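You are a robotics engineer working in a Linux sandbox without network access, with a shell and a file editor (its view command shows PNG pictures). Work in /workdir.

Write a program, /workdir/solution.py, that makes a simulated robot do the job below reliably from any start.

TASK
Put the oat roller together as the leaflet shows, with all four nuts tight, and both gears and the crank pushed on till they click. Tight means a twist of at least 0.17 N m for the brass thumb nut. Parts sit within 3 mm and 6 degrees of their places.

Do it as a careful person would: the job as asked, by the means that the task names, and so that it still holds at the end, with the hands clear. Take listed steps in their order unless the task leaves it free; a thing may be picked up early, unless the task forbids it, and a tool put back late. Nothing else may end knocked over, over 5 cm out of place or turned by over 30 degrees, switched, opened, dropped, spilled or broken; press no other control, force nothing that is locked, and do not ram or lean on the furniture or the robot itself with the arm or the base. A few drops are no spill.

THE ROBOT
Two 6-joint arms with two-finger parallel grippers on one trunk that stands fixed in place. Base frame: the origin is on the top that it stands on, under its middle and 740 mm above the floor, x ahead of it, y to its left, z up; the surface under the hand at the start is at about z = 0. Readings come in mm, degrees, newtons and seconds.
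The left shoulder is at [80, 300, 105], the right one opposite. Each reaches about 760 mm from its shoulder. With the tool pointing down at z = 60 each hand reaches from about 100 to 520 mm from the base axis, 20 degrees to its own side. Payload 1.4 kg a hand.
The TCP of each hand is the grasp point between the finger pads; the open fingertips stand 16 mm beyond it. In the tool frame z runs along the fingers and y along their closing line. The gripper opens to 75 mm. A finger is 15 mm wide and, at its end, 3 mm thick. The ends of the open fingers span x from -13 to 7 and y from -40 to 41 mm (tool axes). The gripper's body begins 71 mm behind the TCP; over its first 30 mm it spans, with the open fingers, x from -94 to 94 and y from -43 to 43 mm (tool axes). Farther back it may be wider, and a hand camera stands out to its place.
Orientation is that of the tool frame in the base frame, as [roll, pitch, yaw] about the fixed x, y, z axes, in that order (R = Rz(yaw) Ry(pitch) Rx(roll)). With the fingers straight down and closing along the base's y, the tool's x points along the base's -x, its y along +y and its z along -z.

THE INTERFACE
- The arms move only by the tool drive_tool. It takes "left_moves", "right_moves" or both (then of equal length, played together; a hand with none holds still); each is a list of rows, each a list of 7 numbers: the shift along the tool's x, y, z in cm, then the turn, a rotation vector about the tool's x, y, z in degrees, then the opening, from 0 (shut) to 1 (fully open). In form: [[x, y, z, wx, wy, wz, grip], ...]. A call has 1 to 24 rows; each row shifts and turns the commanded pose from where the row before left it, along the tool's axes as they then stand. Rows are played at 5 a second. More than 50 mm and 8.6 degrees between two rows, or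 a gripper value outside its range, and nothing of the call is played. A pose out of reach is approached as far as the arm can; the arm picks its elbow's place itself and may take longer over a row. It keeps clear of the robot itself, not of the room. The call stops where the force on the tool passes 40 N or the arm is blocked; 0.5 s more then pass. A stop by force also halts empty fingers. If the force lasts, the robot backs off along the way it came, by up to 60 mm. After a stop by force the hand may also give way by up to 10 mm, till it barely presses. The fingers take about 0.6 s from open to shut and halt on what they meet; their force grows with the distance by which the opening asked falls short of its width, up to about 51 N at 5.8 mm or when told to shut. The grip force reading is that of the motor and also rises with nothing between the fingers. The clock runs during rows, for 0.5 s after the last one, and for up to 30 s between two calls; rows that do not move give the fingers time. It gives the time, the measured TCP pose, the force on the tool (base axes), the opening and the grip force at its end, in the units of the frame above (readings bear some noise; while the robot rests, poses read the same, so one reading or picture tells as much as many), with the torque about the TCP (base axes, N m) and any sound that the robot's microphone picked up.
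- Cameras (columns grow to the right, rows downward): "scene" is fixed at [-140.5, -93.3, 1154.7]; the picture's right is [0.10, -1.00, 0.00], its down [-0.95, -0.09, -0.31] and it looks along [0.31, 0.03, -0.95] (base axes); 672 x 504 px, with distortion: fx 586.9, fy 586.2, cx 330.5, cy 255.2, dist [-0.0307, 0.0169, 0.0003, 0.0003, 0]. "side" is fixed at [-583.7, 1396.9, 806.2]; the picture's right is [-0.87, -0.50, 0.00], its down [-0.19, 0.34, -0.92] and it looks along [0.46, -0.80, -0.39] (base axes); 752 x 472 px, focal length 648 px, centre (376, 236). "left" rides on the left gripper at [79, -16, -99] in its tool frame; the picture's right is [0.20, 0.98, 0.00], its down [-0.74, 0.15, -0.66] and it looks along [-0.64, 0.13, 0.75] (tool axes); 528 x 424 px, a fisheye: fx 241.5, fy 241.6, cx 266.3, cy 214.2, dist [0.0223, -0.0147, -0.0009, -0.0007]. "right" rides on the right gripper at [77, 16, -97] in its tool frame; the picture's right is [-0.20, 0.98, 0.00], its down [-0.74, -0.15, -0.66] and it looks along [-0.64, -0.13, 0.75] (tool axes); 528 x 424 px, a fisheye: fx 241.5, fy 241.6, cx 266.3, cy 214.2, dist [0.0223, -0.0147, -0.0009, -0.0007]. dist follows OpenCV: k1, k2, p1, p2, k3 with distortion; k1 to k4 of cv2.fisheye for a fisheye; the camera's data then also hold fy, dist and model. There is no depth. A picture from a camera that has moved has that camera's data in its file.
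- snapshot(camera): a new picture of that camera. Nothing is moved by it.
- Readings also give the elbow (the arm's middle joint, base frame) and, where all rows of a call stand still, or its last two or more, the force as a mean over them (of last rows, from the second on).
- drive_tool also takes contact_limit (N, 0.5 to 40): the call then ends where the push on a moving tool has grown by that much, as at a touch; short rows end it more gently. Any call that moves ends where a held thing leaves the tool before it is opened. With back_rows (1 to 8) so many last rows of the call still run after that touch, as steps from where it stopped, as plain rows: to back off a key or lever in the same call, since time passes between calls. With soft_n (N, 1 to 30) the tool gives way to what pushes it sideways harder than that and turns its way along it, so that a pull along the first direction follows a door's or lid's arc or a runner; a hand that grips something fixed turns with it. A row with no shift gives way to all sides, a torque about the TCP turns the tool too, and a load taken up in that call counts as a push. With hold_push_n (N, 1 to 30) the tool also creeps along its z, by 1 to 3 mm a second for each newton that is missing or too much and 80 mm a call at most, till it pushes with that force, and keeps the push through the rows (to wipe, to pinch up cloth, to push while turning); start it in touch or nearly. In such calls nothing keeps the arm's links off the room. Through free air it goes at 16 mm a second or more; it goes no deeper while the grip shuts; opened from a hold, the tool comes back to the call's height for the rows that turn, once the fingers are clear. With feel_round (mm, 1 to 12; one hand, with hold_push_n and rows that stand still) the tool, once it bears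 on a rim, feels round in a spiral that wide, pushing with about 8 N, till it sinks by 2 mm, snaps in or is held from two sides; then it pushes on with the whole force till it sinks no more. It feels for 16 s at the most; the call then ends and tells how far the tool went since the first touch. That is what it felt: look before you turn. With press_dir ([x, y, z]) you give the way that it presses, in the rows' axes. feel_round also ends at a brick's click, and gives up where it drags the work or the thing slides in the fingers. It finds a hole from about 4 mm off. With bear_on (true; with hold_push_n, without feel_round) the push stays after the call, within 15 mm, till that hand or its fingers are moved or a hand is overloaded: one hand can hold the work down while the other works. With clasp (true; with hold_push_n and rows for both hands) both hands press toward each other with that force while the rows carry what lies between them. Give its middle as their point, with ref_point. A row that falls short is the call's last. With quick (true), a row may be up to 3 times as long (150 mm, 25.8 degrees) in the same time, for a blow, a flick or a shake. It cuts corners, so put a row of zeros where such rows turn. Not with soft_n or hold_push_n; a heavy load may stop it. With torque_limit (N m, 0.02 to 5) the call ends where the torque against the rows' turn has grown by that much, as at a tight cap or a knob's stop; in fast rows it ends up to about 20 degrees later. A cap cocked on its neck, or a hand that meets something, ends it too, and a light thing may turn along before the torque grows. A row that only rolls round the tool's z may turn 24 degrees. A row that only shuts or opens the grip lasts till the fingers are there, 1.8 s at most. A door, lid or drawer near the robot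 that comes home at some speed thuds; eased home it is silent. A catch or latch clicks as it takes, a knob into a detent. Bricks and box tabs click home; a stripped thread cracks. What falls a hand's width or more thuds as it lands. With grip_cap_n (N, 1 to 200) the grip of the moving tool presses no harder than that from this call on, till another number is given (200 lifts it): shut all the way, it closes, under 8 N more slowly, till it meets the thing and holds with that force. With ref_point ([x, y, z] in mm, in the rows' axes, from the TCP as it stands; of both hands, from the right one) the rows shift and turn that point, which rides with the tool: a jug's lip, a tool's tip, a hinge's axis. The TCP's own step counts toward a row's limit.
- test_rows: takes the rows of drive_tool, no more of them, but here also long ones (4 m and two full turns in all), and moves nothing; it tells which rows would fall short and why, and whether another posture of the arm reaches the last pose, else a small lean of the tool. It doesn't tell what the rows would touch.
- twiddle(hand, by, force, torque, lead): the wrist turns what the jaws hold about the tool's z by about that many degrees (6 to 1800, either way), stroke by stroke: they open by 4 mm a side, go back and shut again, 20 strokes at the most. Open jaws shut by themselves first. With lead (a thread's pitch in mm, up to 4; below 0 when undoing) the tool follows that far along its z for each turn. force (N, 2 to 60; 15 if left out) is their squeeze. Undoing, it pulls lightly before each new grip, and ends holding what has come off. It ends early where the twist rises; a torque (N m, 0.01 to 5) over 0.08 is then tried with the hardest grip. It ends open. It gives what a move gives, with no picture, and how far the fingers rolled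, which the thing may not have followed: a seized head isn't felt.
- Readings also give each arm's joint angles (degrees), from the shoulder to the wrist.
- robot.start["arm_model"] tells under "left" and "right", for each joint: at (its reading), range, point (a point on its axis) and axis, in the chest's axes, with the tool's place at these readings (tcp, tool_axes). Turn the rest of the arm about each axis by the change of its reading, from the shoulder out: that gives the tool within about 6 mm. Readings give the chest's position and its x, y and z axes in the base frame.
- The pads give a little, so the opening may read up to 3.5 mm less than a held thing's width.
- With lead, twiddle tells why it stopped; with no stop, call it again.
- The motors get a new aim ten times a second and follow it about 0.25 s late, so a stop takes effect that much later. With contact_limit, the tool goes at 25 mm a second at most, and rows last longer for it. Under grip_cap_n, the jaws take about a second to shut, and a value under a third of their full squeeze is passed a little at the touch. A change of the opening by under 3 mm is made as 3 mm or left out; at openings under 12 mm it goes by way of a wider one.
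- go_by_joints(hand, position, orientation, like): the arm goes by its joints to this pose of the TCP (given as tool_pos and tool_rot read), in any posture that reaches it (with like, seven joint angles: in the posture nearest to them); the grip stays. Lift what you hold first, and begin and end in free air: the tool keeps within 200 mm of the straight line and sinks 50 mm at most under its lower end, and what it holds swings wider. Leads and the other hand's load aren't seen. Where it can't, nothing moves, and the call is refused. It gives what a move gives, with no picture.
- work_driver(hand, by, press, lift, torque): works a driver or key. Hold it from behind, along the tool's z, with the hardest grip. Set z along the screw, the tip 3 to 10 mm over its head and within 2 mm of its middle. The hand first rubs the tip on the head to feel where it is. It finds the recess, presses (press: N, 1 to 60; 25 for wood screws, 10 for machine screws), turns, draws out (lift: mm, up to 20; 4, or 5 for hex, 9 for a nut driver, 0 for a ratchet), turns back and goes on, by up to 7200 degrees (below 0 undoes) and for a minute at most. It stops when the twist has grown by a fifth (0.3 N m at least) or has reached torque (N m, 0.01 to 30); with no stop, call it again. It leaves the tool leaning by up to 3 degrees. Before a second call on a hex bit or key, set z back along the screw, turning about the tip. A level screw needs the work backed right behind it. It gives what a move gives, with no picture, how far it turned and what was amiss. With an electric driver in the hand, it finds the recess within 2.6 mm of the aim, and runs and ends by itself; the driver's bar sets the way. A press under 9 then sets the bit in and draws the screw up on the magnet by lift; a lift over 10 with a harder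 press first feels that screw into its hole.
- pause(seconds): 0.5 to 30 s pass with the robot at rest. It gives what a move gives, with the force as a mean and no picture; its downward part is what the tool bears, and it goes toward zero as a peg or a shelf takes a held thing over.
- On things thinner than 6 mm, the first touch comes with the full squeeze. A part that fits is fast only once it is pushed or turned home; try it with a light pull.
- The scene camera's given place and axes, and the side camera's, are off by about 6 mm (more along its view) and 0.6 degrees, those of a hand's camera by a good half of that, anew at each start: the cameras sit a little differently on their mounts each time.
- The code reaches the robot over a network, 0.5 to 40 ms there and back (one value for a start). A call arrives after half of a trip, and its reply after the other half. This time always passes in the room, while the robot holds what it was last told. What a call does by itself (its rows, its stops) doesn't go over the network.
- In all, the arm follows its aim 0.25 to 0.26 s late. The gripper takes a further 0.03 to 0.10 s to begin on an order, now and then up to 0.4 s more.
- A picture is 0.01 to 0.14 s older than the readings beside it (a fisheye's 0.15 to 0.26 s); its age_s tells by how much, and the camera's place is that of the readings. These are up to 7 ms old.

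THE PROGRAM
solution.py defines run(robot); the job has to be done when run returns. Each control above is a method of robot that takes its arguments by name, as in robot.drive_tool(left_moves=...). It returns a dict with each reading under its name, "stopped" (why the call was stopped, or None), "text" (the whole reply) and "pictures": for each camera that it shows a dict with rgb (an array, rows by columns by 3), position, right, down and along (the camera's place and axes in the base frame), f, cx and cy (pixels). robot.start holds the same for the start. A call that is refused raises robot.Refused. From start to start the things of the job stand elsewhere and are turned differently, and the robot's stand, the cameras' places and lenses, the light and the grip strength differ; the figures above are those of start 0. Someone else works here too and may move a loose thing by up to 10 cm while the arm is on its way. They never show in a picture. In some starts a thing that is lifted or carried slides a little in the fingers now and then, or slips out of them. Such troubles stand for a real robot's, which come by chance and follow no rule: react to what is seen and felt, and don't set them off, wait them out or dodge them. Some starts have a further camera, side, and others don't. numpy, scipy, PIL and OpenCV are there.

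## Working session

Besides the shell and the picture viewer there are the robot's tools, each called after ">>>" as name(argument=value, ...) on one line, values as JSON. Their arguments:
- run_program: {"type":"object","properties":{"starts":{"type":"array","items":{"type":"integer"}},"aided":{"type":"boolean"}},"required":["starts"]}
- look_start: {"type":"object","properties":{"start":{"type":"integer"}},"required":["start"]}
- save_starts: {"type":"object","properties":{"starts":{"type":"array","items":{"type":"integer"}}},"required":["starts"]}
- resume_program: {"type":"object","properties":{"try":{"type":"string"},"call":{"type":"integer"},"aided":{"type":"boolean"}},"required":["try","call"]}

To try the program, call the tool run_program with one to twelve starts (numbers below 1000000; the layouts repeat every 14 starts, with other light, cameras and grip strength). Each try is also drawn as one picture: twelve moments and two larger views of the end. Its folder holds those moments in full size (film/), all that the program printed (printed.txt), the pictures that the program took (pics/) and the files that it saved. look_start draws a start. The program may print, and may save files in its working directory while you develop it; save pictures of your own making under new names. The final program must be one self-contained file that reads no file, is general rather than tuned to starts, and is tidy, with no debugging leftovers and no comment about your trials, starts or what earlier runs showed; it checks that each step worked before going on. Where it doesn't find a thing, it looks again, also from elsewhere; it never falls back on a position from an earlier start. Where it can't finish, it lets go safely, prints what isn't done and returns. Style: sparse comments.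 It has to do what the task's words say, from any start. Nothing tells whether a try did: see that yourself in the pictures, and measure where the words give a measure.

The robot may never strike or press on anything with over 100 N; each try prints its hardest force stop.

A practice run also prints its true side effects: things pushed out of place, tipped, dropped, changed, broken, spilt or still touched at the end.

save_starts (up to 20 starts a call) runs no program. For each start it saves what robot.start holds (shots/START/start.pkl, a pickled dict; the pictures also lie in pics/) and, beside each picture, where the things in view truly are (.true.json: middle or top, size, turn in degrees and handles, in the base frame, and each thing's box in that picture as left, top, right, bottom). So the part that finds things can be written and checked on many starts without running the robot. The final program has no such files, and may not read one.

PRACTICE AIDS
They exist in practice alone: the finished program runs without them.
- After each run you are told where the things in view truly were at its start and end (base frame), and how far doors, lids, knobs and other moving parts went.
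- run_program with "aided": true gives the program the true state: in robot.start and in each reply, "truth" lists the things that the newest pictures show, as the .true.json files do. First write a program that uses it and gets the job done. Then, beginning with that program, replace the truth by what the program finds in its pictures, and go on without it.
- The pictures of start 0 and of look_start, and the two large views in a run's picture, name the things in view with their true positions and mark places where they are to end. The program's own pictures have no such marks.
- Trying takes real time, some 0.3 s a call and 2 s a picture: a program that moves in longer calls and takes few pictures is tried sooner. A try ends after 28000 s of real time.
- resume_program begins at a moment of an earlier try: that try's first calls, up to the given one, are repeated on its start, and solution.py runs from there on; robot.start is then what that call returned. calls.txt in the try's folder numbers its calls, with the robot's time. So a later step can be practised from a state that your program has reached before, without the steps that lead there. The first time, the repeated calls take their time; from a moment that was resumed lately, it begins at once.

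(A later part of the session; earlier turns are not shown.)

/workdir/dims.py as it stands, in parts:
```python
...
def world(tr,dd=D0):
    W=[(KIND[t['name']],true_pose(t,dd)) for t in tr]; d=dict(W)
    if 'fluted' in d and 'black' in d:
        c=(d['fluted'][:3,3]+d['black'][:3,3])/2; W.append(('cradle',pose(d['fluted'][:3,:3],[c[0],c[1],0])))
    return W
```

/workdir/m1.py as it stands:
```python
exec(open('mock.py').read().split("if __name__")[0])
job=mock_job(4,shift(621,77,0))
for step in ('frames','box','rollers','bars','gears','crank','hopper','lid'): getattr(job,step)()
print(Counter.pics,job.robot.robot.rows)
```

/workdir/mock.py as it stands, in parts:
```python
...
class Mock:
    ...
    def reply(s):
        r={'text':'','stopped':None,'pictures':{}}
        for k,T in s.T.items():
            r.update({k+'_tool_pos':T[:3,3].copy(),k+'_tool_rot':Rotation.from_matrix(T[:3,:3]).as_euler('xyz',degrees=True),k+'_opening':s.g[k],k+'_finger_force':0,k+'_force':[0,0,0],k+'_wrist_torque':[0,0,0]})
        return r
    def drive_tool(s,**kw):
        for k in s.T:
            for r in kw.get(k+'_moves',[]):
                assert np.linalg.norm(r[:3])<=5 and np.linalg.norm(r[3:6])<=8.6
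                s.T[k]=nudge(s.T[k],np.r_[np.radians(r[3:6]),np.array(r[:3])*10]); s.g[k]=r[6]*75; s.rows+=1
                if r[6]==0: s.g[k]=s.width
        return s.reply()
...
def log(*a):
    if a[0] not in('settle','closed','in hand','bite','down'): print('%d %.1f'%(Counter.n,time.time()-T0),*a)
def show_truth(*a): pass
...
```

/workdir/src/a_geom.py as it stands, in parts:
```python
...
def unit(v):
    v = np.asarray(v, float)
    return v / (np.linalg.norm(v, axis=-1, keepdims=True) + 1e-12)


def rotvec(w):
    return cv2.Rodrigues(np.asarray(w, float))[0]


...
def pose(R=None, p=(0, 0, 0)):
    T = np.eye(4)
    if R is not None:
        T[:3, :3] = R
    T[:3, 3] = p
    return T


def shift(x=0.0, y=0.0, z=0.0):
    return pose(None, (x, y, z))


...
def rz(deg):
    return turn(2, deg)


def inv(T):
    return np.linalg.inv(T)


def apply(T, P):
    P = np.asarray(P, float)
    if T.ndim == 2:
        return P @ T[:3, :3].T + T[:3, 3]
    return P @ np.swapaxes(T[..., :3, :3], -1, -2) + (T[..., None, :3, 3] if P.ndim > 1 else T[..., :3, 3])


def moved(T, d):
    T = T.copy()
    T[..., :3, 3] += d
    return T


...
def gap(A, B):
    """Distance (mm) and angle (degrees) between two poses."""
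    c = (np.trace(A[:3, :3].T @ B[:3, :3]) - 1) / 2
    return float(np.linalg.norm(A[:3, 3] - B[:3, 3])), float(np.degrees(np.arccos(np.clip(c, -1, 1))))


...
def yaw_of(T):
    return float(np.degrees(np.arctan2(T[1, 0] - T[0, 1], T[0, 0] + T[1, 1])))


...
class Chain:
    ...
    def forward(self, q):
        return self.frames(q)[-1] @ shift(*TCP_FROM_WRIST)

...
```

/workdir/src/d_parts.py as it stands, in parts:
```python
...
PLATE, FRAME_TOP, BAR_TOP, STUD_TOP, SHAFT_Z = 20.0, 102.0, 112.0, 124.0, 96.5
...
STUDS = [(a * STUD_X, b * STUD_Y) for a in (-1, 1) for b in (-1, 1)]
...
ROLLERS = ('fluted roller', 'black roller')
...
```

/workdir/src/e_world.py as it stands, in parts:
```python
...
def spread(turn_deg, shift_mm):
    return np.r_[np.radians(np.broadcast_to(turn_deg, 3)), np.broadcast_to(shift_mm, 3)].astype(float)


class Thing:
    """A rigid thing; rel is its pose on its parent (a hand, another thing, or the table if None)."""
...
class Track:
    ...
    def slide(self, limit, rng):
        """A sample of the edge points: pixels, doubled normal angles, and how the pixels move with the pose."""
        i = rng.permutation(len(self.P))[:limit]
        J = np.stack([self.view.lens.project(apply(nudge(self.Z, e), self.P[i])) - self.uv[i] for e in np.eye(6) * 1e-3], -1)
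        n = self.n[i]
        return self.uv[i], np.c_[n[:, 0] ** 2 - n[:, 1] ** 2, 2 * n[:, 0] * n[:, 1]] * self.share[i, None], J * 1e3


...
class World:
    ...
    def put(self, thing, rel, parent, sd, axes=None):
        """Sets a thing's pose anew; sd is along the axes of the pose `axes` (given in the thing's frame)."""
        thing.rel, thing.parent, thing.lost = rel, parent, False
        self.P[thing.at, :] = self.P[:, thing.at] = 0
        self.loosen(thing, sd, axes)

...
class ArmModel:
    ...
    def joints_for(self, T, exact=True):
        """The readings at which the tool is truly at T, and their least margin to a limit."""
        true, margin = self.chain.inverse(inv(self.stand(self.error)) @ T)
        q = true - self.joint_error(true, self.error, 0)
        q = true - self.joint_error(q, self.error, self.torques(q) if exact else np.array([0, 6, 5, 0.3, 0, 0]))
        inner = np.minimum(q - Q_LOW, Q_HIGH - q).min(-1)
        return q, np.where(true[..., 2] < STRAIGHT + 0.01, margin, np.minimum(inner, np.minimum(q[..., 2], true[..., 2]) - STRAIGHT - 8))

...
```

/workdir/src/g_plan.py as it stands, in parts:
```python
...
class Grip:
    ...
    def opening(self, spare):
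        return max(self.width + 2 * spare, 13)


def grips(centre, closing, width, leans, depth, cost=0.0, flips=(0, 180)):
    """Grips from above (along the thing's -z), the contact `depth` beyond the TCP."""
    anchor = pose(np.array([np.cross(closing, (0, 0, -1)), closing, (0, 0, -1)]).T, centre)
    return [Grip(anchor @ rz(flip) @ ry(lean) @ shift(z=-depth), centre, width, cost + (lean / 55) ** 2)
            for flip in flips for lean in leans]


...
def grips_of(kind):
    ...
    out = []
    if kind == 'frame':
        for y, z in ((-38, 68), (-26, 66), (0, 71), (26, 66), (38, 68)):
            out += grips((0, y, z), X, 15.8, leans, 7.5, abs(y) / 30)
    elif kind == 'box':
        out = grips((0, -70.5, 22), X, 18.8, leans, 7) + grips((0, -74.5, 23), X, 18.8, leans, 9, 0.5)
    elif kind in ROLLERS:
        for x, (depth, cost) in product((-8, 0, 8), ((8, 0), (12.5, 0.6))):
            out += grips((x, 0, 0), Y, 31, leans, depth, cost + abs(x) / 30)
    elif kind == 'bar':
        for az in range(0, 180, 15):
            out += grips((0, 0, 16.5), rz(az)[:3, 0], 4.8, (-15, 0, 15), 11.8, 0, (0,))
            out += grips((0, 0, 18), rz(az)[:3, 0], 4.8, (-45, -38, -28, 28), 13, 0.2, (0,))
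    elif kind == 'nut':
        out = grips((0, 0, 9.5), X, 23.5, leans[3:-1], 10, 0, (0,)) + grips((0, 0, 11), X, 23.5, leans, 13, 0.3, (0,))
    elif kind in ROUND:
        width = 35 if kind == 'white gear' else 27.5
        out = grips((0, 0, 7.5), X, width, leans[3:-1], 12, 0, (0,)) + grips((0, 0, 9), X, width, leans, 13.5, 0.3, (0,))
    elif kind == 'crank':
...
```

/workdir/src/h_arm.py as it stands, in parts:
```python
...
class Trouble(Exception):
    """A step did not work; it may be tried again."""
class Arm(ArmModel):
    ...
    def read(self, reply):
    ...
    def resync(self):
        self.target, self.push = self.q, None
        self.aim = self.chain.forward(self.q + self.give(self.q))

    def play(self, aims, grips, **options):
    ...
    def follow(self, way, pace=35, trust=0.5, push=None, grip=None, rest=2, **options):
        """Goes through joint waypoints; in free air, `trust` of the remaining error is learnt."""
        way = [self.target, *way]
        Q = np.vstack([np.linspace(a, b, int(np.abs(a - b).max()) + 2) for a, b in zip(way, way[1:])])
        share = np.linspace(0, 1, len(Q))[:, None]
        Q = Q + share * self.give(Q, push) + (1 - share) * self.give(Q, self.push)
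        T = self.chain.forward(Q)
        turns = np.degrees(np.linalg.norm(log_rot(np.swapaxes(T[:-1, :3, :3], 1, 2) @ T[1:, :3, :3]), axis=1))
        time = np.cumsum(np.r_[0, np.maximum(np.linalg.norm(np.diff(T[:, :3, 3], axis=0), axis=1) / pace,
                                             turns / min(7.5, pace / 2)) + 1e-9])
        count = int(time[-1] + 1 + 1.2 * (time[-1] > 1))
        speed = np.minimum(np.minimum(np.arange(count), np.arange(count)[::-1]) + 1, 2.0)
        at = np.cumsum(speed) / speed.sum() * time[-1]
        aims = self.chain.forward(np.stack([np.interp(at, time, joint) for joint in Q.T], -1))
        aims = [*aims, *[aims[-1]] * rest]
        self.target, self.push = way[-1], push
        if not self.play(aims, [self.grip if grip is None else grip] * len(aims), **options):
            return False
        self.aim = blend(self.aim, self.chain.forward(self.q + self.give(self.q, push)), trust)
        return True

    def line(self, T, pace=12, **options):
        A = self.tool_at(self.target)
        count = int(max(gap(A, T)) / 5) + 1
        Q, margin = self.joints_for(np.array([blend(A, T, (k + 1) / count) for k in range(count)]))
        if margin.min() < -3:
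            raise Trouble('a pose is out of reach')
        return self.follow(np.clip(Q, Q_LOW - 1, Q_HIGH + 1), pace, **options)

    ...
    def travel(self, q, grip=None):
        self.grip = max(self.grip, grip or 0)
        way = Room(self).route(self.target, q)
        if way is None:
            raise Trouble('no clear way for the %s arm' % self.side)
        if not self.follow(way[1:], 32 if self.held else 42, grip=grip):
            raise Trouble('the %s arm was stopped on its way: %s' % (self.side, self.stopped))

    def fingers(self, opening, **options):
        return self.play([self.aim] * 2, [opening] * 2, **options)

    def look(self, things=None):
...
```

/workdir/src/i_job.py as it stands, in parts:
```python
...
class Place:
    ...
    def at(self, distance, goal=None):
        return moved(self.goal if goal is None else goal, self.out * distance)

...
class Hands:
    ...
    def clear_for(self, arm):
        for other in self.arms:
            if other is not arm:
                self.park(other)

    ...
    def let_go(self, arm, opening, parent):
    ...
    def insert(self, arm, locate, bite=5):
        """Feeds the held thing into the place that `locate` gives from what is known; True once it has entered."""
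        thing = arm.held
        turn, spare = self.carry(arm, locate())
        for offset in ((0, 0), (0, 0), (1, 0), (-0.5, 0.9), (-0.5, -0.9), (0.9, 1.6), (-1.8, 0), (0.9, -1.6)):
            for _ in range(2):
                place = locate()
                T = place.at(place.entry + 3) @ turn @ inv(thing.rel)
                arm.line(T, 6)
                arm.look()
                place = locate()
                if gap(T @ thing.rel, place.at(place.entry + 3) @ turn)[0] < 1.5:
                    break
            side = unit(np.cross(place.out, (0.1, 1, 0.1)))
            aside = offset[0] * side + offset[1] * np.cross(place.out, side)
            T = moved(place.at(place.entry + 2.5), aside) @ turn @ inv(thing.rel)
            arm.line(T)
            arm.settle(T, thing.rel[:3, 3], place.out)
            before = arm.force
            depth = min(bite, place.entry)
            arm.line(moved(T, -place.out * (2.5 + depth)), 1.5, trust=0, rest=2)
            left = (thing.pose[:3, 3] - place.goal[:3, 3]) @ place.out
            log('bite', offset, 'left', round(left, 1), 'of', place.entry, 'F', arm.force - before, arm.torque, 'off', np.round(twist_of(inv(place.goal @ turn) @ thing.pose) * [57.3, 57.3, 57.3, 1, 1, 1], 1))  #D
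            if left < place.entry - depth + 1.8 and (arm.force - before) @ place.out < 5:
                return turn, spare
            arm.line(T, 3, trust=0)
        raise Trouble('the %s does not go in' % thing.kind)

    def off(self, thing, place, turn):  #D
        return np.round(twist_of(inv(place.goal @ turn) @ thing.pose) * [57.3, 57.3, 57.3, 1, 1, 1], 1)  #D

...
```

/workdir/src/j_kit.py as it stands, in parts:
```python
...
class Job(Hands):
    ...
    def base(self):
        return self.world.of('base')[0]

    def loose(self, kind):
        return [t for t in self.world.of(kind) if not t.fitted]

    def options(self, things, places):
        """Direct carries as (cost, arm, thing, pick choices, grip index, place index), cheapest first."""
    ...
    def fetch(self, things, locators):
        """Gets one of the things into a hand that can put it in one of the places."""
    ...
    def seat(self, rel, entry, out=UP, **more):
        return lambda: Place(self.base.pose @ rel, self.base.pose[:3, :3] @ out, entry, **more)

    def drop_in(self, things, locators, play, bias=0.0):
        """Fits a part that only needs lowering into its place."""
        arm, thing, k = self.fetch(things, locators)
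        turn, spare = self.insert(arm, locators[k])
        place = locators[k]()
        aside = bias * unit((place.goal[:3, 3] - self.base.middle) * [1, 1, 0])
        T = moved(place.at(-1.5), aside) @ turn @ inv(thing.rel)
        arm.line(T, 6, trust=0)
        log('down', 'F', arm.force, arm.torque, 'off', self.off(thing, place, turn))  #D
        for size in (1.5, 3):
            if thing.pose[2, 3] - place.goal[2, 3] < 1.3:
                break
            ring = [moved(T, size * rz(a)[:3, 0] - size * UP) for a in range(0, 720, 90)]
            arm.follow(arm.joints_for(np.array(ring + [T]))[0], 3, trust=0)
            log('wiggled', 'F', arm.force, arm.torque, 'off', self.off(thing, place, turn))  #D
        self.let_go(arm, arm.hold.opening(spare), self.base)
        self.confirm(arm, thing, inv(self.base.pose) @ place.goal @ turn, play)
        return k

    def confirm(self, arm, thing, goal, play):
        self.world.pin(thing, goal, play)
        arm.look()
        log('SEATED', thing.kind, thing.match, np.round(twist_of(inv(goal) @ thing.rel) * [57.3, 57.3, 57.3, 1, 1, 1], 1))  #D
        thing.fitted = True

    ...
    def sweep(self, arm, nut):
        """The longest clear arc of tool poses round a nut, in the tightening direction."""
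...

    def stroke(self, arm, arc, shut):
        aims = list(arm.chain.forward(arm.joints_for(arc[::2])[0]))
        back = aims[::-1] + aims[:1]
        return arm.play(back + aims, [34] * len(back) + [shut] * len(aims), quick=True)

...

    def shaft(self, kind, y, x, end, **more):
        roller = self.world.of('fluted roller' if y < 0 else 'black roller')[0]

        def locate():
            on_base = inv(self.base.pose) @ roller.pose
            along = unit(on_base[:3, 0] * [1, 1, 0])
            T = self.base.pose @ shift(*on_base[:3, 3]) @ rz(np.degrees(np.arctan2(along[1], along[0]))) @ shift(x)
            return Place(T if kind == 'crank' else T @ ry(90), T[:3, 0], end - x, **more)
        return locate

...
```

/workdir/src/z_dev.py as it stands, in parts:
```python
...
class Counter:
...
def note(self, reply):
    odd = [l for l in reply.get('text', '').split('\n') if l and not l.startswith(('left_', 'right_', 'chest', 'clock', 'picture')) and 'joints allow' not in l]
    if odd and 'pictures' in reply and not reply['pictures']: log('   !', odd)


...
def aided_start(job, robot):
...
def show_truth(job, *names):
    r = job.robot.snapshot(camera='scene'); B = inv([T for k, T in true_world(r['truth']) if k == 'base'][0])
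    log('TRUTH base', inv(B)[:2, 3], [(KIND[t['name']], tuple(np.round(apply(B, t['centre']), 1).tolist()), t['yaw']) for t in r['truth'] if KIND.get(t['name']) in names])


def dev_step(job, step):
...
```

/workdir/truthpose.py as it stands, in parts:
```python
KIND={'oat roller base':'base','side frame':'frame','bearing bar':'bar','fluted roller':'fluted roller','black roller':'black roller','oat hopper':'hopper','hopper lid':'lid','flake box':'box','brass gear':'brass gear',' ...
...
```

```bash
cd /workdir; grep -v -E "  look|settle|in hand|PICK|CARRY|closed" runs/017_start4/log.txt | cut -c1-250;  grep -v -E "  look|settle|in hand|PICK|CARRY|closed" runs/017_start18/log.txt | cut -c1-300
```

```text
0 0 things 18
27 67 bite (0, 0) left 97.7 of 104.0 F [ 5.77 -6.51  3.43] [0.   0.07 0.  ] off [ 0.3  0.3 -0.1 -1.   0.4 97.7]
28 79 down F [-0.09 -0.44 -1.53] [0.06 0.05 0.  ] off [-0.2 -0.1 -0.2 -1.5  0.5  0.2]
31 85 SEATED frame 0.7425331994789444 [0.  0.  1.1 0.  0.6 0.2]
50 125 bite (0, 0) left 17.1 of 22.0 F [ 0.5  -0.18 -0.06] [-0.05  0.02  0.  ] off [-0.1  0.2 -0.3 -0.  -0.5 17.1]
51 128 down F [ 0.22 -0.16  6.45] [-0.01  0.   -0.01] off [ 0.1 -0.2 -0.4  1.2  0.3  0.5]
54 132 SEATED bar 0.923846047897126 [ 0.1 -0.1 -0.3  1.1  0.4  0.1]
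69 178 bite (0, 0) left 7.2 of 12.0 F [2.19 0.72 1.05] [-0.04  0.05 -0.03] off [ 0.   0.2  0.  -0.1  0.1  7.2]
70 182 down F [-2.22 -0.43 10.55] [-0.05  0.1  -0.01] off [ 0.2  0.1 -0.   0.5  0.4  5.7]
73 187 SEATED nut 0.9618105118948534 [ 0.2  0.1 -0.   0.1  0.1  0.9]
73 188 arc 19 [-0.  0. -1.]
78 204 stroke 0 130.8 open 22.9 15.8 F [1.9 1.5 0.4] T [-0.01 -0.15  0.11] off [-0.1  0.3 -0.3  0.2  0.   0.9] [(125.0, 118.0)]
80 213 stroke 1 136.0 open 22.9 15.4 F [ 3.1  2.2 -0.2] T [-0.09  0.11  0.07] off [-0.3  0.6  0.   1.3 -0.1  0.7] [(124.0, -63.0)]
82 224 stroke 2 141.1 open 22.6 15.3 F [2.7 0.5 1.2] T [ 0.01 -0.07  0.06] off [ 0.   0.2 -0.4  0.2  0.   0.7] [(124.0, 117.0)]
84 234 stroke 3 146.3 open 22.6 16.0 F [3.4 1.3 1. ] T [ 0.03 -0.01  0.05] off [-0.3  0.1 -0.2  0.4 -0.1  0.6] [(123.0, -62.0)]
86 246 stroke 4 151.2 open 22.6 15.4 F [2.  1.3 0. ] T [ 0.08 -0.12  0.06] off [-0.1  0.2 -0.5  0.4 -0.   1.2] [(123.0, 119.0)]
88 257 stroke 5 156.3 open 22.9 15.5 F [ 2.4  1.9 -1. ] T [-0.1  -0.06  0.04] off [-0.4  0.6 -0.3  0.4 -0.2  0.9] [(122.0, -60.0)]
90 270 stroke 6 161.5 open 22.9 16.3 F [4.7 2.  0.6] T [0.07 0.04 0.08] off [-0.3  0.5 -0.2  0.5 -0.2  1. ] [(122.0, 120.0)]
92 281 stroke 7 166.4 open 22.9 15.2 F [-0.7  0.5  0.4] T [ 0.11 -0.07  0.05] off [-0.2  0.3 -0.5 -0.1 -0.4  0.8] [(121.0, -59.0)]
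94 294 stroke 8 171.5 open 22.9 16.1 F [3.5 1.4 1.7] T [-0.07  0.08  0.07] off [-0.5  0.  -0.1  0.3 -0.3  1. ] [(121.0, 121.0)]
96 307 stroke 9 176.8 open 22.9 15.9 F [-4.   1.3 -0.2] T [ 0.04 -0.1   0.06] off [-0.2  0.4  0.   0.6 -0.7  1.3] [(120.0, -60.0)]
98 320 stroke 10 182.0 open 22.9 15.0 F [-2.6  0.9  0.3] T [ 0.06 -0.08  0.05] off [-0.2  0.3 -0.2  0.4 -0.6  1.4] [(120.0, 120.0)]
100 331 stroke 11 187.1 open 22.9 15.5 F [ 1.1  1.3 -0.7] T [ 0.07 -0.07  0.16] off [-0.3  0.3 -0.8  0.4 -0.8  1.1] [(119.0, -58.0)]
102 339 stroke 12 192.4 open 22.1 12.7 F [-4.2 -0.3  0.3] T [ 0.06 -0.04  0.03] off [-0.5 -0.2  0.2 -1.1 -0.5  0.4] [(119.0, -76.0)]
104 347 stroke 13 197.7 open 22.1 15.9 F [2.1 0.7 1.6] T [-0.01  0.02 -0.01] off [-0.7 -0.1  0.  -1.3 -0.1  0.6] [(119.0, -76.0)]
106 355 stroke 14 203.1 open 22.1 16.1 F [5.  0.3 0.5] T [0.05 0.06 0.06] off [-0.5  0.2 -0.2 -0.9 -0.2  0.3] [(119.0, -76.0)]
108 363 stroke 15 208.8 open 22.1 16.8 F [2.3 1.7 1.9] T [-0.05 -0.02  0.05] off [-0.5 -0.  -0.2 -0.7 -0.4  0.3] [(119.0, -77.0)]
110 370 stroke 16 213.9 open 22.4 16.0 F [2.8 1.3 1.7] T [0.04 0.04 0.06] off [-0.9 -0.1 -0.3 -1.  -0.2  0.2] [(119.0, -78.0)]
112 377 stroke 17 219.5 open 22.4 15.2 F [1.9 1.3 1.4] T [ 0.01 -0.06  0.04] off [-0.8  0.1 -0.5 -0.7 -0.2  0.6] [(119.0, -78.0)]
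114 383 stroke 18 224.6 open 22.4 16.4 F [3.4 2.2 2.2] T [0.04 0.   0.05] off [-0.8  0.  -0.1 -0.6 -0.5  0.4] [(119.0, -79.0)]
115 391    ! ['stopped in row 21 (right hand): the held thing left the tool; the commanded pose is now the measured one']
116 392 stroke 19 230.6 open 20.3 0.1 F [ 1.5 -0.8  1.5] T [ 0.02  0.03 -0.01] off [-1.4  5.1 -0.6 16.5 -2.  -4.9] [(119.0, -81.0)]
118 398 stroke 20 235.6 open 21.3 9.3 F [ 2.4 -0.9  1.6] T [ 0.04 -0.05  0.09] off [ 0.3 -1.8 -1.  -7.2  0.5  0.6] [(119.0, -84.0)]
120 405 stroke 21 240.7 open 22.9 17.3 F [-1.2  0.  -0.4] T [-0.07  0.01  0.09] off [ 0.2 -0.8 -0.9 -2.9  0.4  0.4] [(119.0, -84.0)]
122 413 stroke 22 245.8 open 22.9 19.1 F [ 2.1 -0.5  1.1] T [0.07 0.   0.1 ] off [ 0.1 -0.8 -0.9 -2.7  0.3  0.4] [(119.0, -85.0)]
124 420 stroke 23 251.1 open 22.9 19.0 F [-2.2  0.3  0. ] T [-0.05 -0.02  0.08] off [ 0.2 -0.8 -0.8 -2.7  0.3  0.8] [(119.0, -85.0)]
125 431    ! ['stopped in row 21 (right hand): the held thing left the tool; the commanded pose is now the measured one']
126 432 stroke 24 256.5 open 19.5 0.1 F [1.  0.6 0.2] T [ 0.05  0.04 -0.03] off [  0.9   5.6 -10.7  18.9  -8.1  -5.6] [(119.0, -86.0)]
128 442 stroke 25 261.5 open 22.9 21.2 F [2.2 1.2 1.8] T [-0.01  0.03  0.14] off [-0.3 -1.  -1.4 -3.7  0.2  0.4] [(119.0, -88.0)]
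129 449    ! ['stopped in row 19 (right hand): the held thing left the tool; the commanded pose is now the measured one']
130 450 stroke 26 266.6 open 19.2 0.0 F [-0.3  0.5 -0.7] T [0.03 0.02 0.01] off [  2.9   4.7 -46.1  11.  -18.1  -5.2] [(119.0, -88.0)]
132 460 stroke 27 271.8 open 21.6 9.8 F [ 3.5 -2.4  3.5] T [0.05 0.08 0.08] off [ 0.1 -1.9 -0.6 -6.5  1.   0.3] [(119.0, -88.0)]
134 468 stroke 28 277.0 open 21.3 12.4 F [ 2.6 -1.4  4.9] T [ 0.03 -0.02  0.13] off [-0.4 -1.9 -0.9 -6.6  1.   0.3] [(119.0, -89.0)]
136 478 stroke 29 282.1 open 21.3 11.7 F [ 4.8 -1.7  4.1] T [-0.05  0.04  0.09] off [-0.  -1.9 -1.  -6.9  1.1  0.7] [(119.0, -89.0)]
136 478 CHECKPOINT tight call 136
137 483    ! ['stopped in row 7 (right hand): the held thing left the tool; the commanded pose is now the measured one']
138 483 stroke shut 22 open 22.6 0.2 F [ 0.  -1.3 -0.8] T [ 0.   -0.06  0.03] off [-0.2 -2.1 -0.5 -7.5  0.9  1.5] [(119.0, -91.0)]
140 488 stroke shut 21 open 23.1 17.4 F [ 2.2 -0.3  2. ] T [ 0.03 -0.06  0.19] off [ 0.2 -0.3 -1.1 -0.9  0.3 -0.1] [(119.0, -91.0)]
142 494 stroke shut 20 open 23.1 23.0 F [ 2.2 -0.5  1. ] T [0.01 0.04 0.21] off [-0.1 -0.3 -1.2 -0.4  0.  -0.3] [(119.0, -91.0)]
144 499 stroke shut 19 open 22.9 29.2 F [-1.2 -1.2 -0.6] T [ 0.11 -0.08  0.23] off [ 0.1 -0.1 -1.4 -1.3 -0.2 -0.1] [(119.0, -91.0)]
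146 505 stroke shut 18 open 22.4 31.0 F [ 2.1 -2.1  2.7] T [ 0.07 -0.01  0.05] off [ 0.2 -1.6 -1.2 -4.9  0.4 -0.7] [(119.0, -91.0)]
148 510 stroke shut 16 open 22.4 53.7 F [5.8 0.9 3.8] T [-0.12  0.31  0.62] off [-0.4 -1.3 -4.  -3.9  0.1 -0.2] [(119.0, -99.0)]
150 516 stroke shut 14 open 22.6 54.7 F [-0.1 -0.9 -0.7] T [ 0.08 -0.2   0.49] off [-0.2 -0.6 -3.6 -1.1 -0.2 -0.1] [(119.0, -100.0)]
152 522 stroke shut 0 open 22.1 55.1 F [ 3.7 -1.3  3.8] T [ 0.03 -0.07  0.71] off [-0.5 -1.2 -4.3 -3.4 -0.  -0.4] [(119.0, -103.0)]
0 0 things 18
25 65 bite (0, 0) left 98.3 of 104.0 F [-0.68  0.43  0.12] [ 0.04  0.03 -0.02] off [ 0.4  0.1 -0.1 -0.3 -0.1 98.3]
26 71 down F [-8.33 18.04 27.83] [0.03 0.32 0.7 ] off [-14.1  -1.2  -2.8  -1.9 -49.2  74. ]
27 76 wiggled F [-6.36 14.14 26.12] [-0.13  0.31  0.71] off [-14.6  -1.4  -3.3  -1.9 -52.5  74.9]
28 83 wiggled F [-7.45 12.26 23.82] [-0.36  0.27  0.71] off [-15.1  -1.9  -3.7  -0.9 -55.1  75.3]
29 85    ! ['stops so far: 1, the hardest at 55 N', 'stopped in row 3 (left hand): the force on the tool passed its limit at 55 N (the readings are from after the stop); the commanded pose is now the measured one']
30 87    ! ['stops so far: 1, the hardest at 55 N']
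31 88 SEATED frame 0.33272657293472613 [ -0.2  -0.2  -1.5  -0.5 -23.4   7.1]
31 89 relay frame [6, 16] 540
32 93    ! ['stops so far: 1, the hardest at 55 N']
33 96    ! ['stops so far: 1, the hardest at 55 N']
35 99    ! ['stops so far: 1, the hardest at 55 N']
37 102    ! ['stops so far: 1, the hardest at 55 N']
38 104    ! ['stops so far: 1, the hardest at 55 N']
39 104    ! ['stops so far: 1, the hardest at 55 N']
40 105    ! ['stops so far: 1, the hardest at 55 N']
41 106    ! ['stops so far: 1, the hardest at 55 N']
42 108    ! ['stops so far: 1, the hardest at 55 N']
43 112    ! ['stops so far: 1, the hardest at 55 N']
45 123    ! ['stops so far: 1, the hardest at 55 N']
46 131    ! ['stops so far: 1, the hardest at 55 N']
48 139    ! ['stops so far: 1, the hardest at 55 N']
49 142    ! ['stops so far: 1, the hardest at 55 N']
50 143    ! ['stops so far: 1, the hardest at 55 N']
52 150    ! ['stops so far: 1, the hardest at 55 N']
53 154    ! ['stops so far: 1, the hardest at 55 N']
55 157    ! ['stops so far: 1, the hardest at 55 N']
57 159    ! ['stops so far: 1, the hardest at 55 N']
58 160    ! ['stops so far: 1, the hardest at 55 N']
59 161    ! ['stops so far: 1, the hardest at 55 N']
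60 162    ! ['stops so far: 1, the hardest at 55 N']
61 163    ! ['stops so far: 1, the hardest at 55 N']
62 164    ! ['stops so far: 1, the hardest at 55 N']
63 166    ! ['stops so far: 1, the hardest at 55 N']
64 170    ! ['stops so far: 1, the hardest at 55 N']
66 190    ! ['stops so far: 1, the hardest at 55 N']
68 198    ! ['stops so far: 1, the hardest at 55 N']
70 203    ! ['stops so far: 1, the hardest at 55 N']
71 206    ! ['stops so far: 1, the hardest at 55 N']
72 208    ! ['stops so far: 1, the hardest at 55 N']
73 211    ! ['stops so far: 1, the hardest at 55 N']
74 214    ! ['stops so far: 1, the hardest at 55 N']
75 217    ! ['stops so far: 1, the hardest at 55 N']
76 222    ! ['stops so far: 1, the hardest at 55 N']
76 222 bite (0, 0) left 99.0 of 104.0 F [ 0.15 -0.11  0.01] [ 0.11 -0.03  0.05] off [ 0.  -0.1  0.   1.3  0.4 99. ]
77 233    ! ['stops so far: 1, the hardest at 55 N']
77 233 down F [ 1.11 -6.04 11.33] [0.15 0.28 0.17] off [-0.4  0.2 -0.   0.6 -0.7  1.2]
78 235    ! ['stops so far: 1, the hardest at 55 N']
79 236    ! ['stops so far: 1, the hardest at 55 N']
80 237 SEATED frame 0.73916127592204 [-0.1 -0.  -0.4  0.7 -0.2  0.1]
80 237 CHECKPOINT frames call 80
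81 238 TRUTH base [ 277. -183.] [('bar', (-3.9, -351.1, 11.0), -1.0), ('bar', (-56.5, -201.0, 11.0), -103.0), ('fluted roller', (40.3, 211.7, 26.0), -180.0), ('black roller', (-19.5, 202.7, 26.0), -180.0), ('hopper', (-240.5, 26.8, 38.0), 57.0), ('lid', (-229.5, 255.0, 17.0), 65.0), ('brass gear', (
82 242    ! ['stops so far: 1, the hardest at 55 N']
83 245    ! ['stops so far: 1, the hardest at 55 N']
85 249    ! ['stops so far: 1, the hardest at 55 N']
87 251    ! ['stops so far: 1, the hardest at 55 N']
88 252    ! ['stops so far: 1, the hardest at 55 N']
89 254    ! ['stops so far: 1, the hardest at 55 N']
90 255    ! ['stops so far: 1, the hardest at 55 N']
91 259    ! ['stops so far: 1, the hardest at 55 N']
93 270    ! ['stops so far: 1, the hardest at 55 N']
95 274    ! ['stops so far: 1, the hardest at 55 N']
97 279    ! ['stops so far: 1, the hardest at 55 N']
98 281    ! ['stops so far: 1, the hardest at 55 N']
99 283    ! ['stops so far: 1, the hardest at 55 N']
100 286    ! ['stops so far: 1, the hardest at 55 N']
101 288    ! ['stops so far: 1, the hardest at 55 N']
102 290    ! ['stops so far: 1, the hardest at 55 N']
103 293    ! ['stops so far: 1, the hardest at 55 N']
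103 293 bite (0, 0) left 78.0 of 82.0 F [ 0.86 -1.49  0.81] [ 0.04  0.02 -0.01] off [ 0.   0.2  0.  -0.1 -0.  78. ]
104 300    ! ['stops so far: 1, the hardest at 55 N']
104 300 down F [-0.15 -0.05  0.84] [ 0.1  -0.02 -0.01] off [ 0.  -0.2  0.   1.  -0.1 -0.7]
105 302    ! ['stops so far: 1, the hardest at 55 N']
106 304    ! ['stops so far: 1, the hardest at 55 N']
107 305 SEATED box 0.7151683550002164 [-0.1 -0.   0.2  0.1  0.2  0. ]
107 305 CHECKPOINT box call 107
108 306 TRUTH base [ 277. -183.] [('bar', (-3.9, -351.1, 11.0), -1.0), ('bar', (-56.5, -201.0, 11.0), -103.0), ('fluted roller', (40.3, 211.7, 26.0), -180.0), ('black roller', (-19.5, 202.7, 26.0), -180.0), ('hopper', (-240.5, 26.8, 38.0), 57.0), ('lid', (-229.5, 255.0, 17.0), 65.0), ('brass gear', 
109 312    ! ['stops so far: 1, the hardest at 55 N']
110 317    ! ['stops so far: 1, the hardest at 55 N']
112 319    ! ['stops so far: 1, the hardest at 55 N']
114 323    ! ['stops so far: 1, the hardest at 55 N']
115 323    ! ['stops so far: 1, the hardest at 55 N']
116 324    ! ['stops so far: 1, the hardest at 55 N']
117 325    ! ['stops so far: 1, the hardest at 55 N']
118 326    ! ['stops so far: 1, the hardest at 55 N']
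119 328    ! ['stops so far: 1, the hardest at 55 N']
120 330    ! ['stops so far: 1, the hardest at 55 N']
122 340    ! ['stops so far: 1, the hardest at 55 N']
124 345    ! ['stops so far: 1, the hardest at 55 N']
126 347    ! ['stops so far: 1, the hardest at 55 N']
127 349    ! ['stops so far: 1, the hardest at 55 N']
128 350    ! ['stops so far: 1, the hardest at 55 N']
129 352    ! ['stops so far: 1, the hardest at 55 N']
130 354    ! ['stops so far: 1, the hardest at 55 N']
130 354 bite (0, 0) left 17.3 of 21 F [-0.65 -0.41  0.75] [0.02 0.06 0.01] off [-0.1  0.1  0.1  0.7 -2.8 17. ]
131 357    ! ['stops so far: 1, the hardest at 55 N']
131 357 down F [2.28 0.4  2.91] [-0.08  0.04  0.05] off [-0.2  0.2  0.2  0.3 -0.2  0.9]
132 358    ! ['stops so far: 1, the hardest at 55 N']
133 359    ! ['stops so far: 1, the hardest at 55 N']
134 360 SEATED fluted roller 0.8061582492711644 [-0.2  0.1  0.2 -0.1 -0.5  0.2]
134 374 relay black roller [8, 3] 1044
135 384    ! ['stops so far: 1, the hardest at 55 N']
137 386    ! ['stops so far: 1, the hardest at 55 N']
139 389    ! ['stops so far: 1, the hardest at 55 N']
140 389    ! ['stops so far: 1, the hardest at 55 N']
141 390    ! ['stops so far: 1, the hardest at 55 N']
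142 391    ! ['stops so far: 1, the hardest at 55 N']
143 391    ! ['stops so far: 1, the hardest at 55 N']
144 393    ! ['stops so far: 1, the hardest at 55 N']
145 395    ! ['stops so far: 1, the hardest at 55 N']
147 401    ! ['stops so far: 1, the hardest at 55 N']
149 405    ! ['stops so far: 1, the hardest at 55 N']
150 406    ! ['stops so far: 1, the hardest at 55 N']
151 409    ! ['stops so far: 1, the hardest at 55 N']
153 418    ! ['stops so far: 1, the hardest at 55 N']
154 419 TROUBLE the black roller is not where it was
155 422    ! ['stops so far: 1, the hardest at 55 N']
156 422 TRUTH FIX black roller [ 327.09 -523.9    25.5 ]
156 422 Traceback (most recent call last):
  File "solution.py", line 1903, in run
    dev_step(job,step); show_truth(job,'bar','white gear','brass gear','crank','hopper','lid',*ROLLERS)
    ~~~~~~~~^^^^^^^^^^
  File "solution.py", line 1853, in dev_step
    getattr(job, step)(); break
    ~~~~~~~~~~~~~~~~~~^^
  File "solution.py", line 1654, in rollers
    self.each(kind, [self.seat(shift(0, y, SHAFT_Z), 21)], spread((50, 0.2, 0.5), (0.7, 0.5, 0.2)))
    ~~~~~~~~~^^^^^^^^^^^^^^^^^^^^^^^^^^^^^^^^^^^^^^^^^^^^^^^^^^^^^^^^^^^^^^^^^^^^^^^^^^^^^^^^^^^^^^
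  File "solution.py", line 1644, in each
    locators.pop(self.drop_in(self.loose(kind), locators, play, bias))
                 ~~~~~~~~~~~~^^^^^^^^^^^^^^^^^^^^^^^^^^^^^^^^^^^^^^^^
  File "solution.py", line 1618, in drop_in
    arm, thing, k = self.fetch(things, locators)
                    ~~~~~~~~~~^^^^^^^^^^^^^^^^^^
  File "solution.py", line 1605, in fetch
    found = self.options(things, places)
  File "solution.py", line 1542, in options
    grips = grips_of(things[0].kind)
                     ~~~~~~^^^
IndexError: list index out of range
```

```bash
cd /workdir
python3 - <<'E'
p='src/z_dev.py'; s=open(p).read()
s=s.replace("'clock', 'picture')","'clock', 'picture', 'stops so far')")
s=s.replace("""    log('TRUTH base', inv(B)[:2, 3], [(KIND[t['name']], tuple(np.round(apply(B, t['centre']), 1).tolist()), t['yaw']) for t in r['truth'] if KIND.get(t['name']) in names])""",
"""    log('TRUTH base', inv(B)[:2, 3], round(yaw_of(inv(B))), *['%s%s%d' % (KIND[t['name']][:3], np.round(apply(B, t['centre']), 1), t['yaw']) for t in r['truth'] if KIND.get(t['name']) in names and np.abs(apply(B, t['centre'])[:2]).max() < 110])""")
open(p,'w').write(s)
p='src/g_plan.py'; s=open(p).read()
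s=s.replace("""            out += grips((x, 0, 0), Y, 31, leans, depth, cost + abs(x) / 30)
""","""            out += grips((x, 0, 0), Y, 31, leans, depth, cost + abs(x) / 30)
        out += grips((0, 0, 12), X, 60, (-15, 0, 15), 12, 0.8) + grips((0, 0, 13.5), X, 60, (-45, -38, -28, 28), 13.5, 1.0)
""")
open(p,'w').write(s)
p='src/i_job.py'; s=open(p).read()
s=s.replace("""    def off(self, thing""","""    def slide(self, arm, place, turn, end=0.0, aside=0.0):
        \"\"\"Slides the held thing on until it is `end` from its goal, freeing it where it catches; returns the way left.\"\"\"
        thing = arm.held
        side = unit(np.cross(place.out, (0.1, 1, 0.1)))
        for k in range(6):
            def tool(distance):
                wander = 1.2 * min(k, 1) * rotvec(2.4 * k * place.out) @ side
                return moved(place.at(distance), aside + wander) @ turn @ inv(thing.rel)
            if k:
                arm.line(tool(min(left + 2.5, place.entry - 2)), 3, trust=0)
            arm.line(tool(end - 1.5), 5, trust=0, contact_limit=6 + k)
            left = (thing.pose[:3, 3] - place.goal[:3, 3]) @ place.out
            log('slide', k, 'F', arm.force, arm.torque, 'off', self.off(thing, place, turn), arm.stopped)  #D
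            if left < end + 1.6:
                break
        return left - end

    def off(self, thing""")
open(p,'w').write(s)
p='src/j_kit.py'; s=open(p).read()
i=s.index("        T = moved(place.at(-1.5), aside)"); j=s.index("        self.let_go(arm, arm.hold.opening(spare), self.base)\n        self.confirm(arm, thing, inv(self.base.pose) @ place.goal @ turn, play)")
s=s[:i]+"        self.slide(arm, place, turn, 0, aside)\n"+s[j:]
i=s.index("    def stroke("); j=s.index("    def shaft(")
s=s[:i]+'''    def run_down(self, arm, arc, degrees):
        """Spins a nut with quick, light strokes."""
        aims = list(arm.chain.forward(arm.joints_for(arc[::2])[0]))
        for _ in range(40):
            count = min(len(aims), int(degrees / 20) + 1)
            if count < 3:
                break
            here = int(np.argmin([gap(arm.aim, A)[1] for A in aims]))
            back = [arm.aim] + aims[here::-1][1:] + aims[:1]
            done = arm.play(back + aims[:count], [34] * len(back) + [20] * count, quick=True)
            degrees -= 20 * (count - 1 if done else np.argmin([gap(arm.aim, A)[1] for A in aims]))
        arm.resync()

    def twist(self, arm, nut):
        return arm.torque[2] + np.cross(arm.pose[:3, 3] - nut.pose[:3, 3], arm.force)[2] / 1000

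    def tighten(self, arm, nut, arc):
        """Turns a nut on with the hardest grip until it resists well beyond the twist asked for."""
        Q = arm.joints_for(arc)[0]
        for _ in range(14):
            here = int(np.abs(Q - arm.q).sum(1).argmin())
            arm.fingers(34)
            arm.follow(Q[here::-1], trust=0, rest=1, quick=True)
            arm.fingers(0)
            arm.follow(Q[1:], trust=0, rest=0, torque_limit=0.22)
            log('tighten', arm.stopped, self.twist(arm, nut), arm.opening, arm.force, int(np.abs(Q - arm.q).sum(1).argmin()))  #D
            if arm.stopped or self.twist(arm, nut) > 0.18:
                T = arm.pose
                for extra in (4, 9, 14):
                    arm.line(shift(*nut.pose[:3, 3]) @ rz(-extra) @ shift(*-nut.pose[:3, 3]) @ T, trust=0, rest=0)
                    log('  more', extra, self.twist(arm, nut), arm.opening, arm.force)  #D
                    if self.twist(arm, nut) > 0.33:
                        return True
        return False

    def nut(self, locators):
        arm, nut, k = self.fetch(self.loose('nut'), locators)
        turn, spare = self.insert(arm, locators[k], 4.5)
        place = locators[k]()
        self.slide(arm, place, turn, 6)
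        self.let_go(arm, arm.hold.opening(spare), self.base)
        self.confirm(arm, nut, inv(self.base.pose) @ place.at(6) @ turn, spread((0.5, 0.5, 50), (0.2, 0.2, 0.6)))
        _, arc, arm = max(((*self.sweep(a, nut), a) for a in self.arms), key=lambda f: f[0] + 3 * (f[2] is arm))
        log('arc', arm.side, len(arc), arc[0][:3, 2])  #D
        self.clear_for(arm)
        start = int(np.argmin([gap(arm.pose, G)[1] for G in arc[::2]])) * 2
        arm.travel(arm.joints_for(arc[start] @ shift(z=-30))[0], 34)
        arm.look()
        arc = moved(arc, np.r_[nut.pose[:2, 3] - apply(arc[0], (0, 0, 10))[:2], 0])
        arm.line(arc[start])
        self.run_down(arm, arc, 1960)
        if not self.tighten(arm, nut, arc):
            raise Trouble('a nut does not get tight')
        arm.resync()
        arm.fingers(34)
        arm.line(arm.pose @ shift(z=-36))
        self.world.put(nut, inv(self.base.pose) @ place.goal, self.base, spread((0.2, 0.2, 0.01), (0.2, 0.2, 1)))
        self.confirm(arm, nut, nut.rel, spread(5, 5))
        return k

    def nuts(self):
        locators = [self.seat(shift(*at, BAR_TOP), STUD_TOP - BAR_TOP) for at in STUDS]
        while locators:
            locators.pop(self.nut(locators))

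'''+s[j:]
s=s.replace("""        arm.line(T, 3, trust=0)
        log('on', 'F'""","""        arm.line(T, 3, trust=0, contact_limit=8)
        log('on', 'F'""")
open(p,'w').write(s)
p='src/h_arm.py'; s=open(p).read()
s=s.replace("turns / min(7.5, pace / 2))","turns / (20 if options.get('quick') else min(7.5, pace / 2)))")
open(p,'w').write(s)
E
cat > e.py <<'E'
def run(robot):
    robot=Counter(robot)
    try:
        job=Job(robot); aided_start(job,robot)
        job.world.things.append(Thing(job.world,'leaflet',shift(621,77,0)@rz(-1)))
        for a in job.arms:
            a.look(); a.look()
        steps=('frames','rollers','bars','gears','crank')
        if np.linalg.norm(np.array(robot.start['pictures']['scene']['position'])-pickle.load(open('/workdir/shots/4/start.pkl','rb'))['pictures']['scene']['position'])<5: steps=('frames','rollers','bars','hopper','lid','gears','crank')
        for step in steps:
            dev_step(job,step); show_truth(job,'bar','white gear','brass gear','crank','hopper','lid',*ROLLERS)
    except Exception: log(traceback.format_exc())
E
sed -i "s/'bars','gears'/'bars','nuts','gears'/" m1.py
python3 - <<'E'
p='mock.py'; s=open(p).read()
s=s.replace("k+'_wrist_torque':[0,0,0]","k+'_wrist_torque':[0,0,0.4]").replace("assert np.linalg.norm(r[:3])<=5 and np.linalg.norm(r[3:6])<=8.6","m=3 if kw.get('quick') else 1; assert np.linalg.norm(r[:3])<=5*m and np.linalg.norm(r[3:6])<=8.6*m")
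s=s.replace("'bite','down')","'bite','down','slide','push','on','tighten','  more','SEATED')")
open(p,'w').write(s)
E
python3 m1.py 2>&1 | cut -c1-150 | tail -n +9
```

```text
36 3.8 PICK box left [472. -88.   0.] tool z [ 0.5  -0.03 -0.87] x [-0.86  0.06 -0.5 ] centre [  0.  -74.5  23. ] cost 0.7975206611570247 (np.float64(
41 4.1 CARRY box 0.7096668195810633 tool z [-0.01 -0.5  -0.87]
48 5.2 PICK fluted roller right [ 232. -380.   26.] tool z [ 0.  0. -1.] x [ 0. -1.  0.] centre [8. 0. 0.] cost 0.26666666666666666 (np.float64(0.8453
54 5.5 CARRY fluted roller 0.6818405220472253 tool z [ 0.01  0.34 -0.94]
61 8.6 PICK black roller right [ 292. -378.   26.] tool z [-0.17  0.26 -0.95] x [-0.04 -0.97 -0.25] centre [0. 0. 0.] cost 0.07438016528925619 (np.flo
66 9.1 CARRY black roller 1.6326304832899745 tool z [ 0.27  0.83 -0.48]
73 13.3 PICK bar right [287. 168.   0.] tool z [ 0.34  0.33 -0.88] x [-0.64 -0.61 -0.47] centre [ 0.  0. 18.] cost 0.4591735537190082 (np.float64(1.08
78 14.6 CARRY bar 0.5986794556766415 tool z [ 0.34  0.33 -0.88]
85 16.3 PICK bar right [338.  17.   0.] tool z [-0.25  0.4  -0.88] x [ 0.47 -0.75 -0.47] centre [ 0.  0. 18.] cost 0.4591735537190082 (np.float64(1.25
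90 16.5 CARRY bar 0.680112834569344 tool z [ 0.34  0.33 -0.88]
97 26.8 PICK nut right [155.  29.   0.] tool z [ 0.07  0.25 -0.97] x [-0.25 -0.93 -0.26] centre [ 0.  0. 11.] cost 0.37438016528925616 (np.float64(0.4
102 27.1 CARRY nut 0.7278387588962159 tool z [ 0.23  0.12 -0.97]
109 28.1 arc right 19 [-0.  0. -1.]
130 34.0 PICK nut left [539.  17.   0.] tool z [ 0.44 -0.23 -0.87] x [-0.76  0.41 -0.5 ] centre [ 0.  0. 11.] cost 0.5975206611570247 (np.float64(0.60
136 34.4 CARRY nut 0.5155122125967067 tool z [-0.01 -0.5  -0.87]
143 35.3 arc right 19 [-0.  0. -1.]
165 38.8 PICK nut left [309. 274.   0.] tool z [ 0.31  0.39 -0.87] x [-0.53 -0.68 -0.5 ] centre [ 0.  0. 11.] cost 0.5975206611570247 (np.float64(0.60
171 39.2 CARRY nut 0.690744618471095 tool z [ 0.12 -0.49 -0.87]
178 40.1 arc right 19 [-0.  0. -1.]
200 41.2 PICK nut right [200. 251.   0.] tool z [ 0.1   0.49 -0.87] x [-0.18 -0.85 -0.5 ] centre [ 0.  0. 11.] cost 0.5975206611570247 (np.float64(0.6
205 41.4 CARRY nut 0.7093885529198848 tool z [ 0.44  0.24 -0.87]
212 42.2 arc right 19 [-0.  0. -1.]
233 46.4 relay white gear [8, 5] 236
233 46.7 PICK white gear right [ 366. -297.    0.] tool z [ 0.26  0.04 -0.97] x [-0.95 -0.15 -0.26] centre [0. 0. 9.] cost 0.37438016528925616 (np.flo
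238 47.3 CARRY white gear 0.5957463783650297 tool z [ 0.15  0.21 -0.97]
242 49.4 PICK white gear left [300.   0.   0.] tool z [-0.07 -0.64 -0.77] x [ 0.08  0.76 -0.64] centre [0. 0. 9.] cost 0.8289256198347108 (np.float64(
248 49.9 CARRY white gear 3.280190950888715 tool z [ 0.75 -0.57 -0.32]
262 54.0 relay brass gear [8, 4] 242
262 54.3 PICK brass gear right [ 251. -665.    0.] tool z [ 0.1  -0.24 -0.97] x [-0.38  0.89 -0.26] centre [0. 0. 9.] cost 0.37438016528925616 (np.flo
269 54.8 CARRY brass gear 0.5842759081870768 tool z [ 0.1   0.24 -0.97]
274 56.9 PICK brass gear left [150.  30.   0.] tool z [-0.39 -0.31 -0.87] x [-0.68 -0.53  0.5 ] centre [0. 0. 9.] cost 0.5975206611570247 (np.float64(
280 57.3 CARRY brass gear 3.531824458909187 tool z [ 0.86 -0.45 -0.25]
293 60.7 relay crank [8, 16] 2358
293 60.8 PICK crank right [ 153. -543.   11.] tool z [ 0.25 -0.07 -0.97] x [-0.93  0.27 -0.26] centre [ 14.  -0. -24.] cost 0.5543801652892562 (np.flo
299 61.2 CARRY crank 2.838533964668013 tool z [ 0.24  0.11 -0.97]
304 64.3 PICK crank right [142.  47.  11.] tool z [-0.11  0.24 -0.97] x [ 0.39 -0.88 -0.26] centre [ 40.  -0. -55.] cost 1.0743801652892562 (np.float6
309 64.5 CARRY crank 2.828390283917379 tool z [ 0.26 -0.01 -0.97]
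317 65.0 crank 0.9 [-0. -0. -0. -0.  0.  0.]
317 65.4 POKE crank left [ 0.91 -0.19 -0.37]
327 67.9 PICK hopper right [ 517. -212.    0.] tool z [ 0.35  0.54 -0.77] x [-0.42 -0.64 -0.64] centre [ 0.  44.5 71.5] cost 0.5289256198347108 (np.fl
334 70.0 CARRY hopper 0.49617197648049516 tool z [ 0.64 -0.02 -0.77]
341 71.4 PICK lid right [ 503. -440.    0.] tool z [ 0.17 -0.47 -0.87] x [-0.3   0.81 -0.5 ] centre [ 0.  0. 24.] cost 0.29752066115702475 (np.float64
346 71.9 CARRY lid 0.7085272520075427 tool z [ 0.36  0.35 -0.87]
126 3364
```

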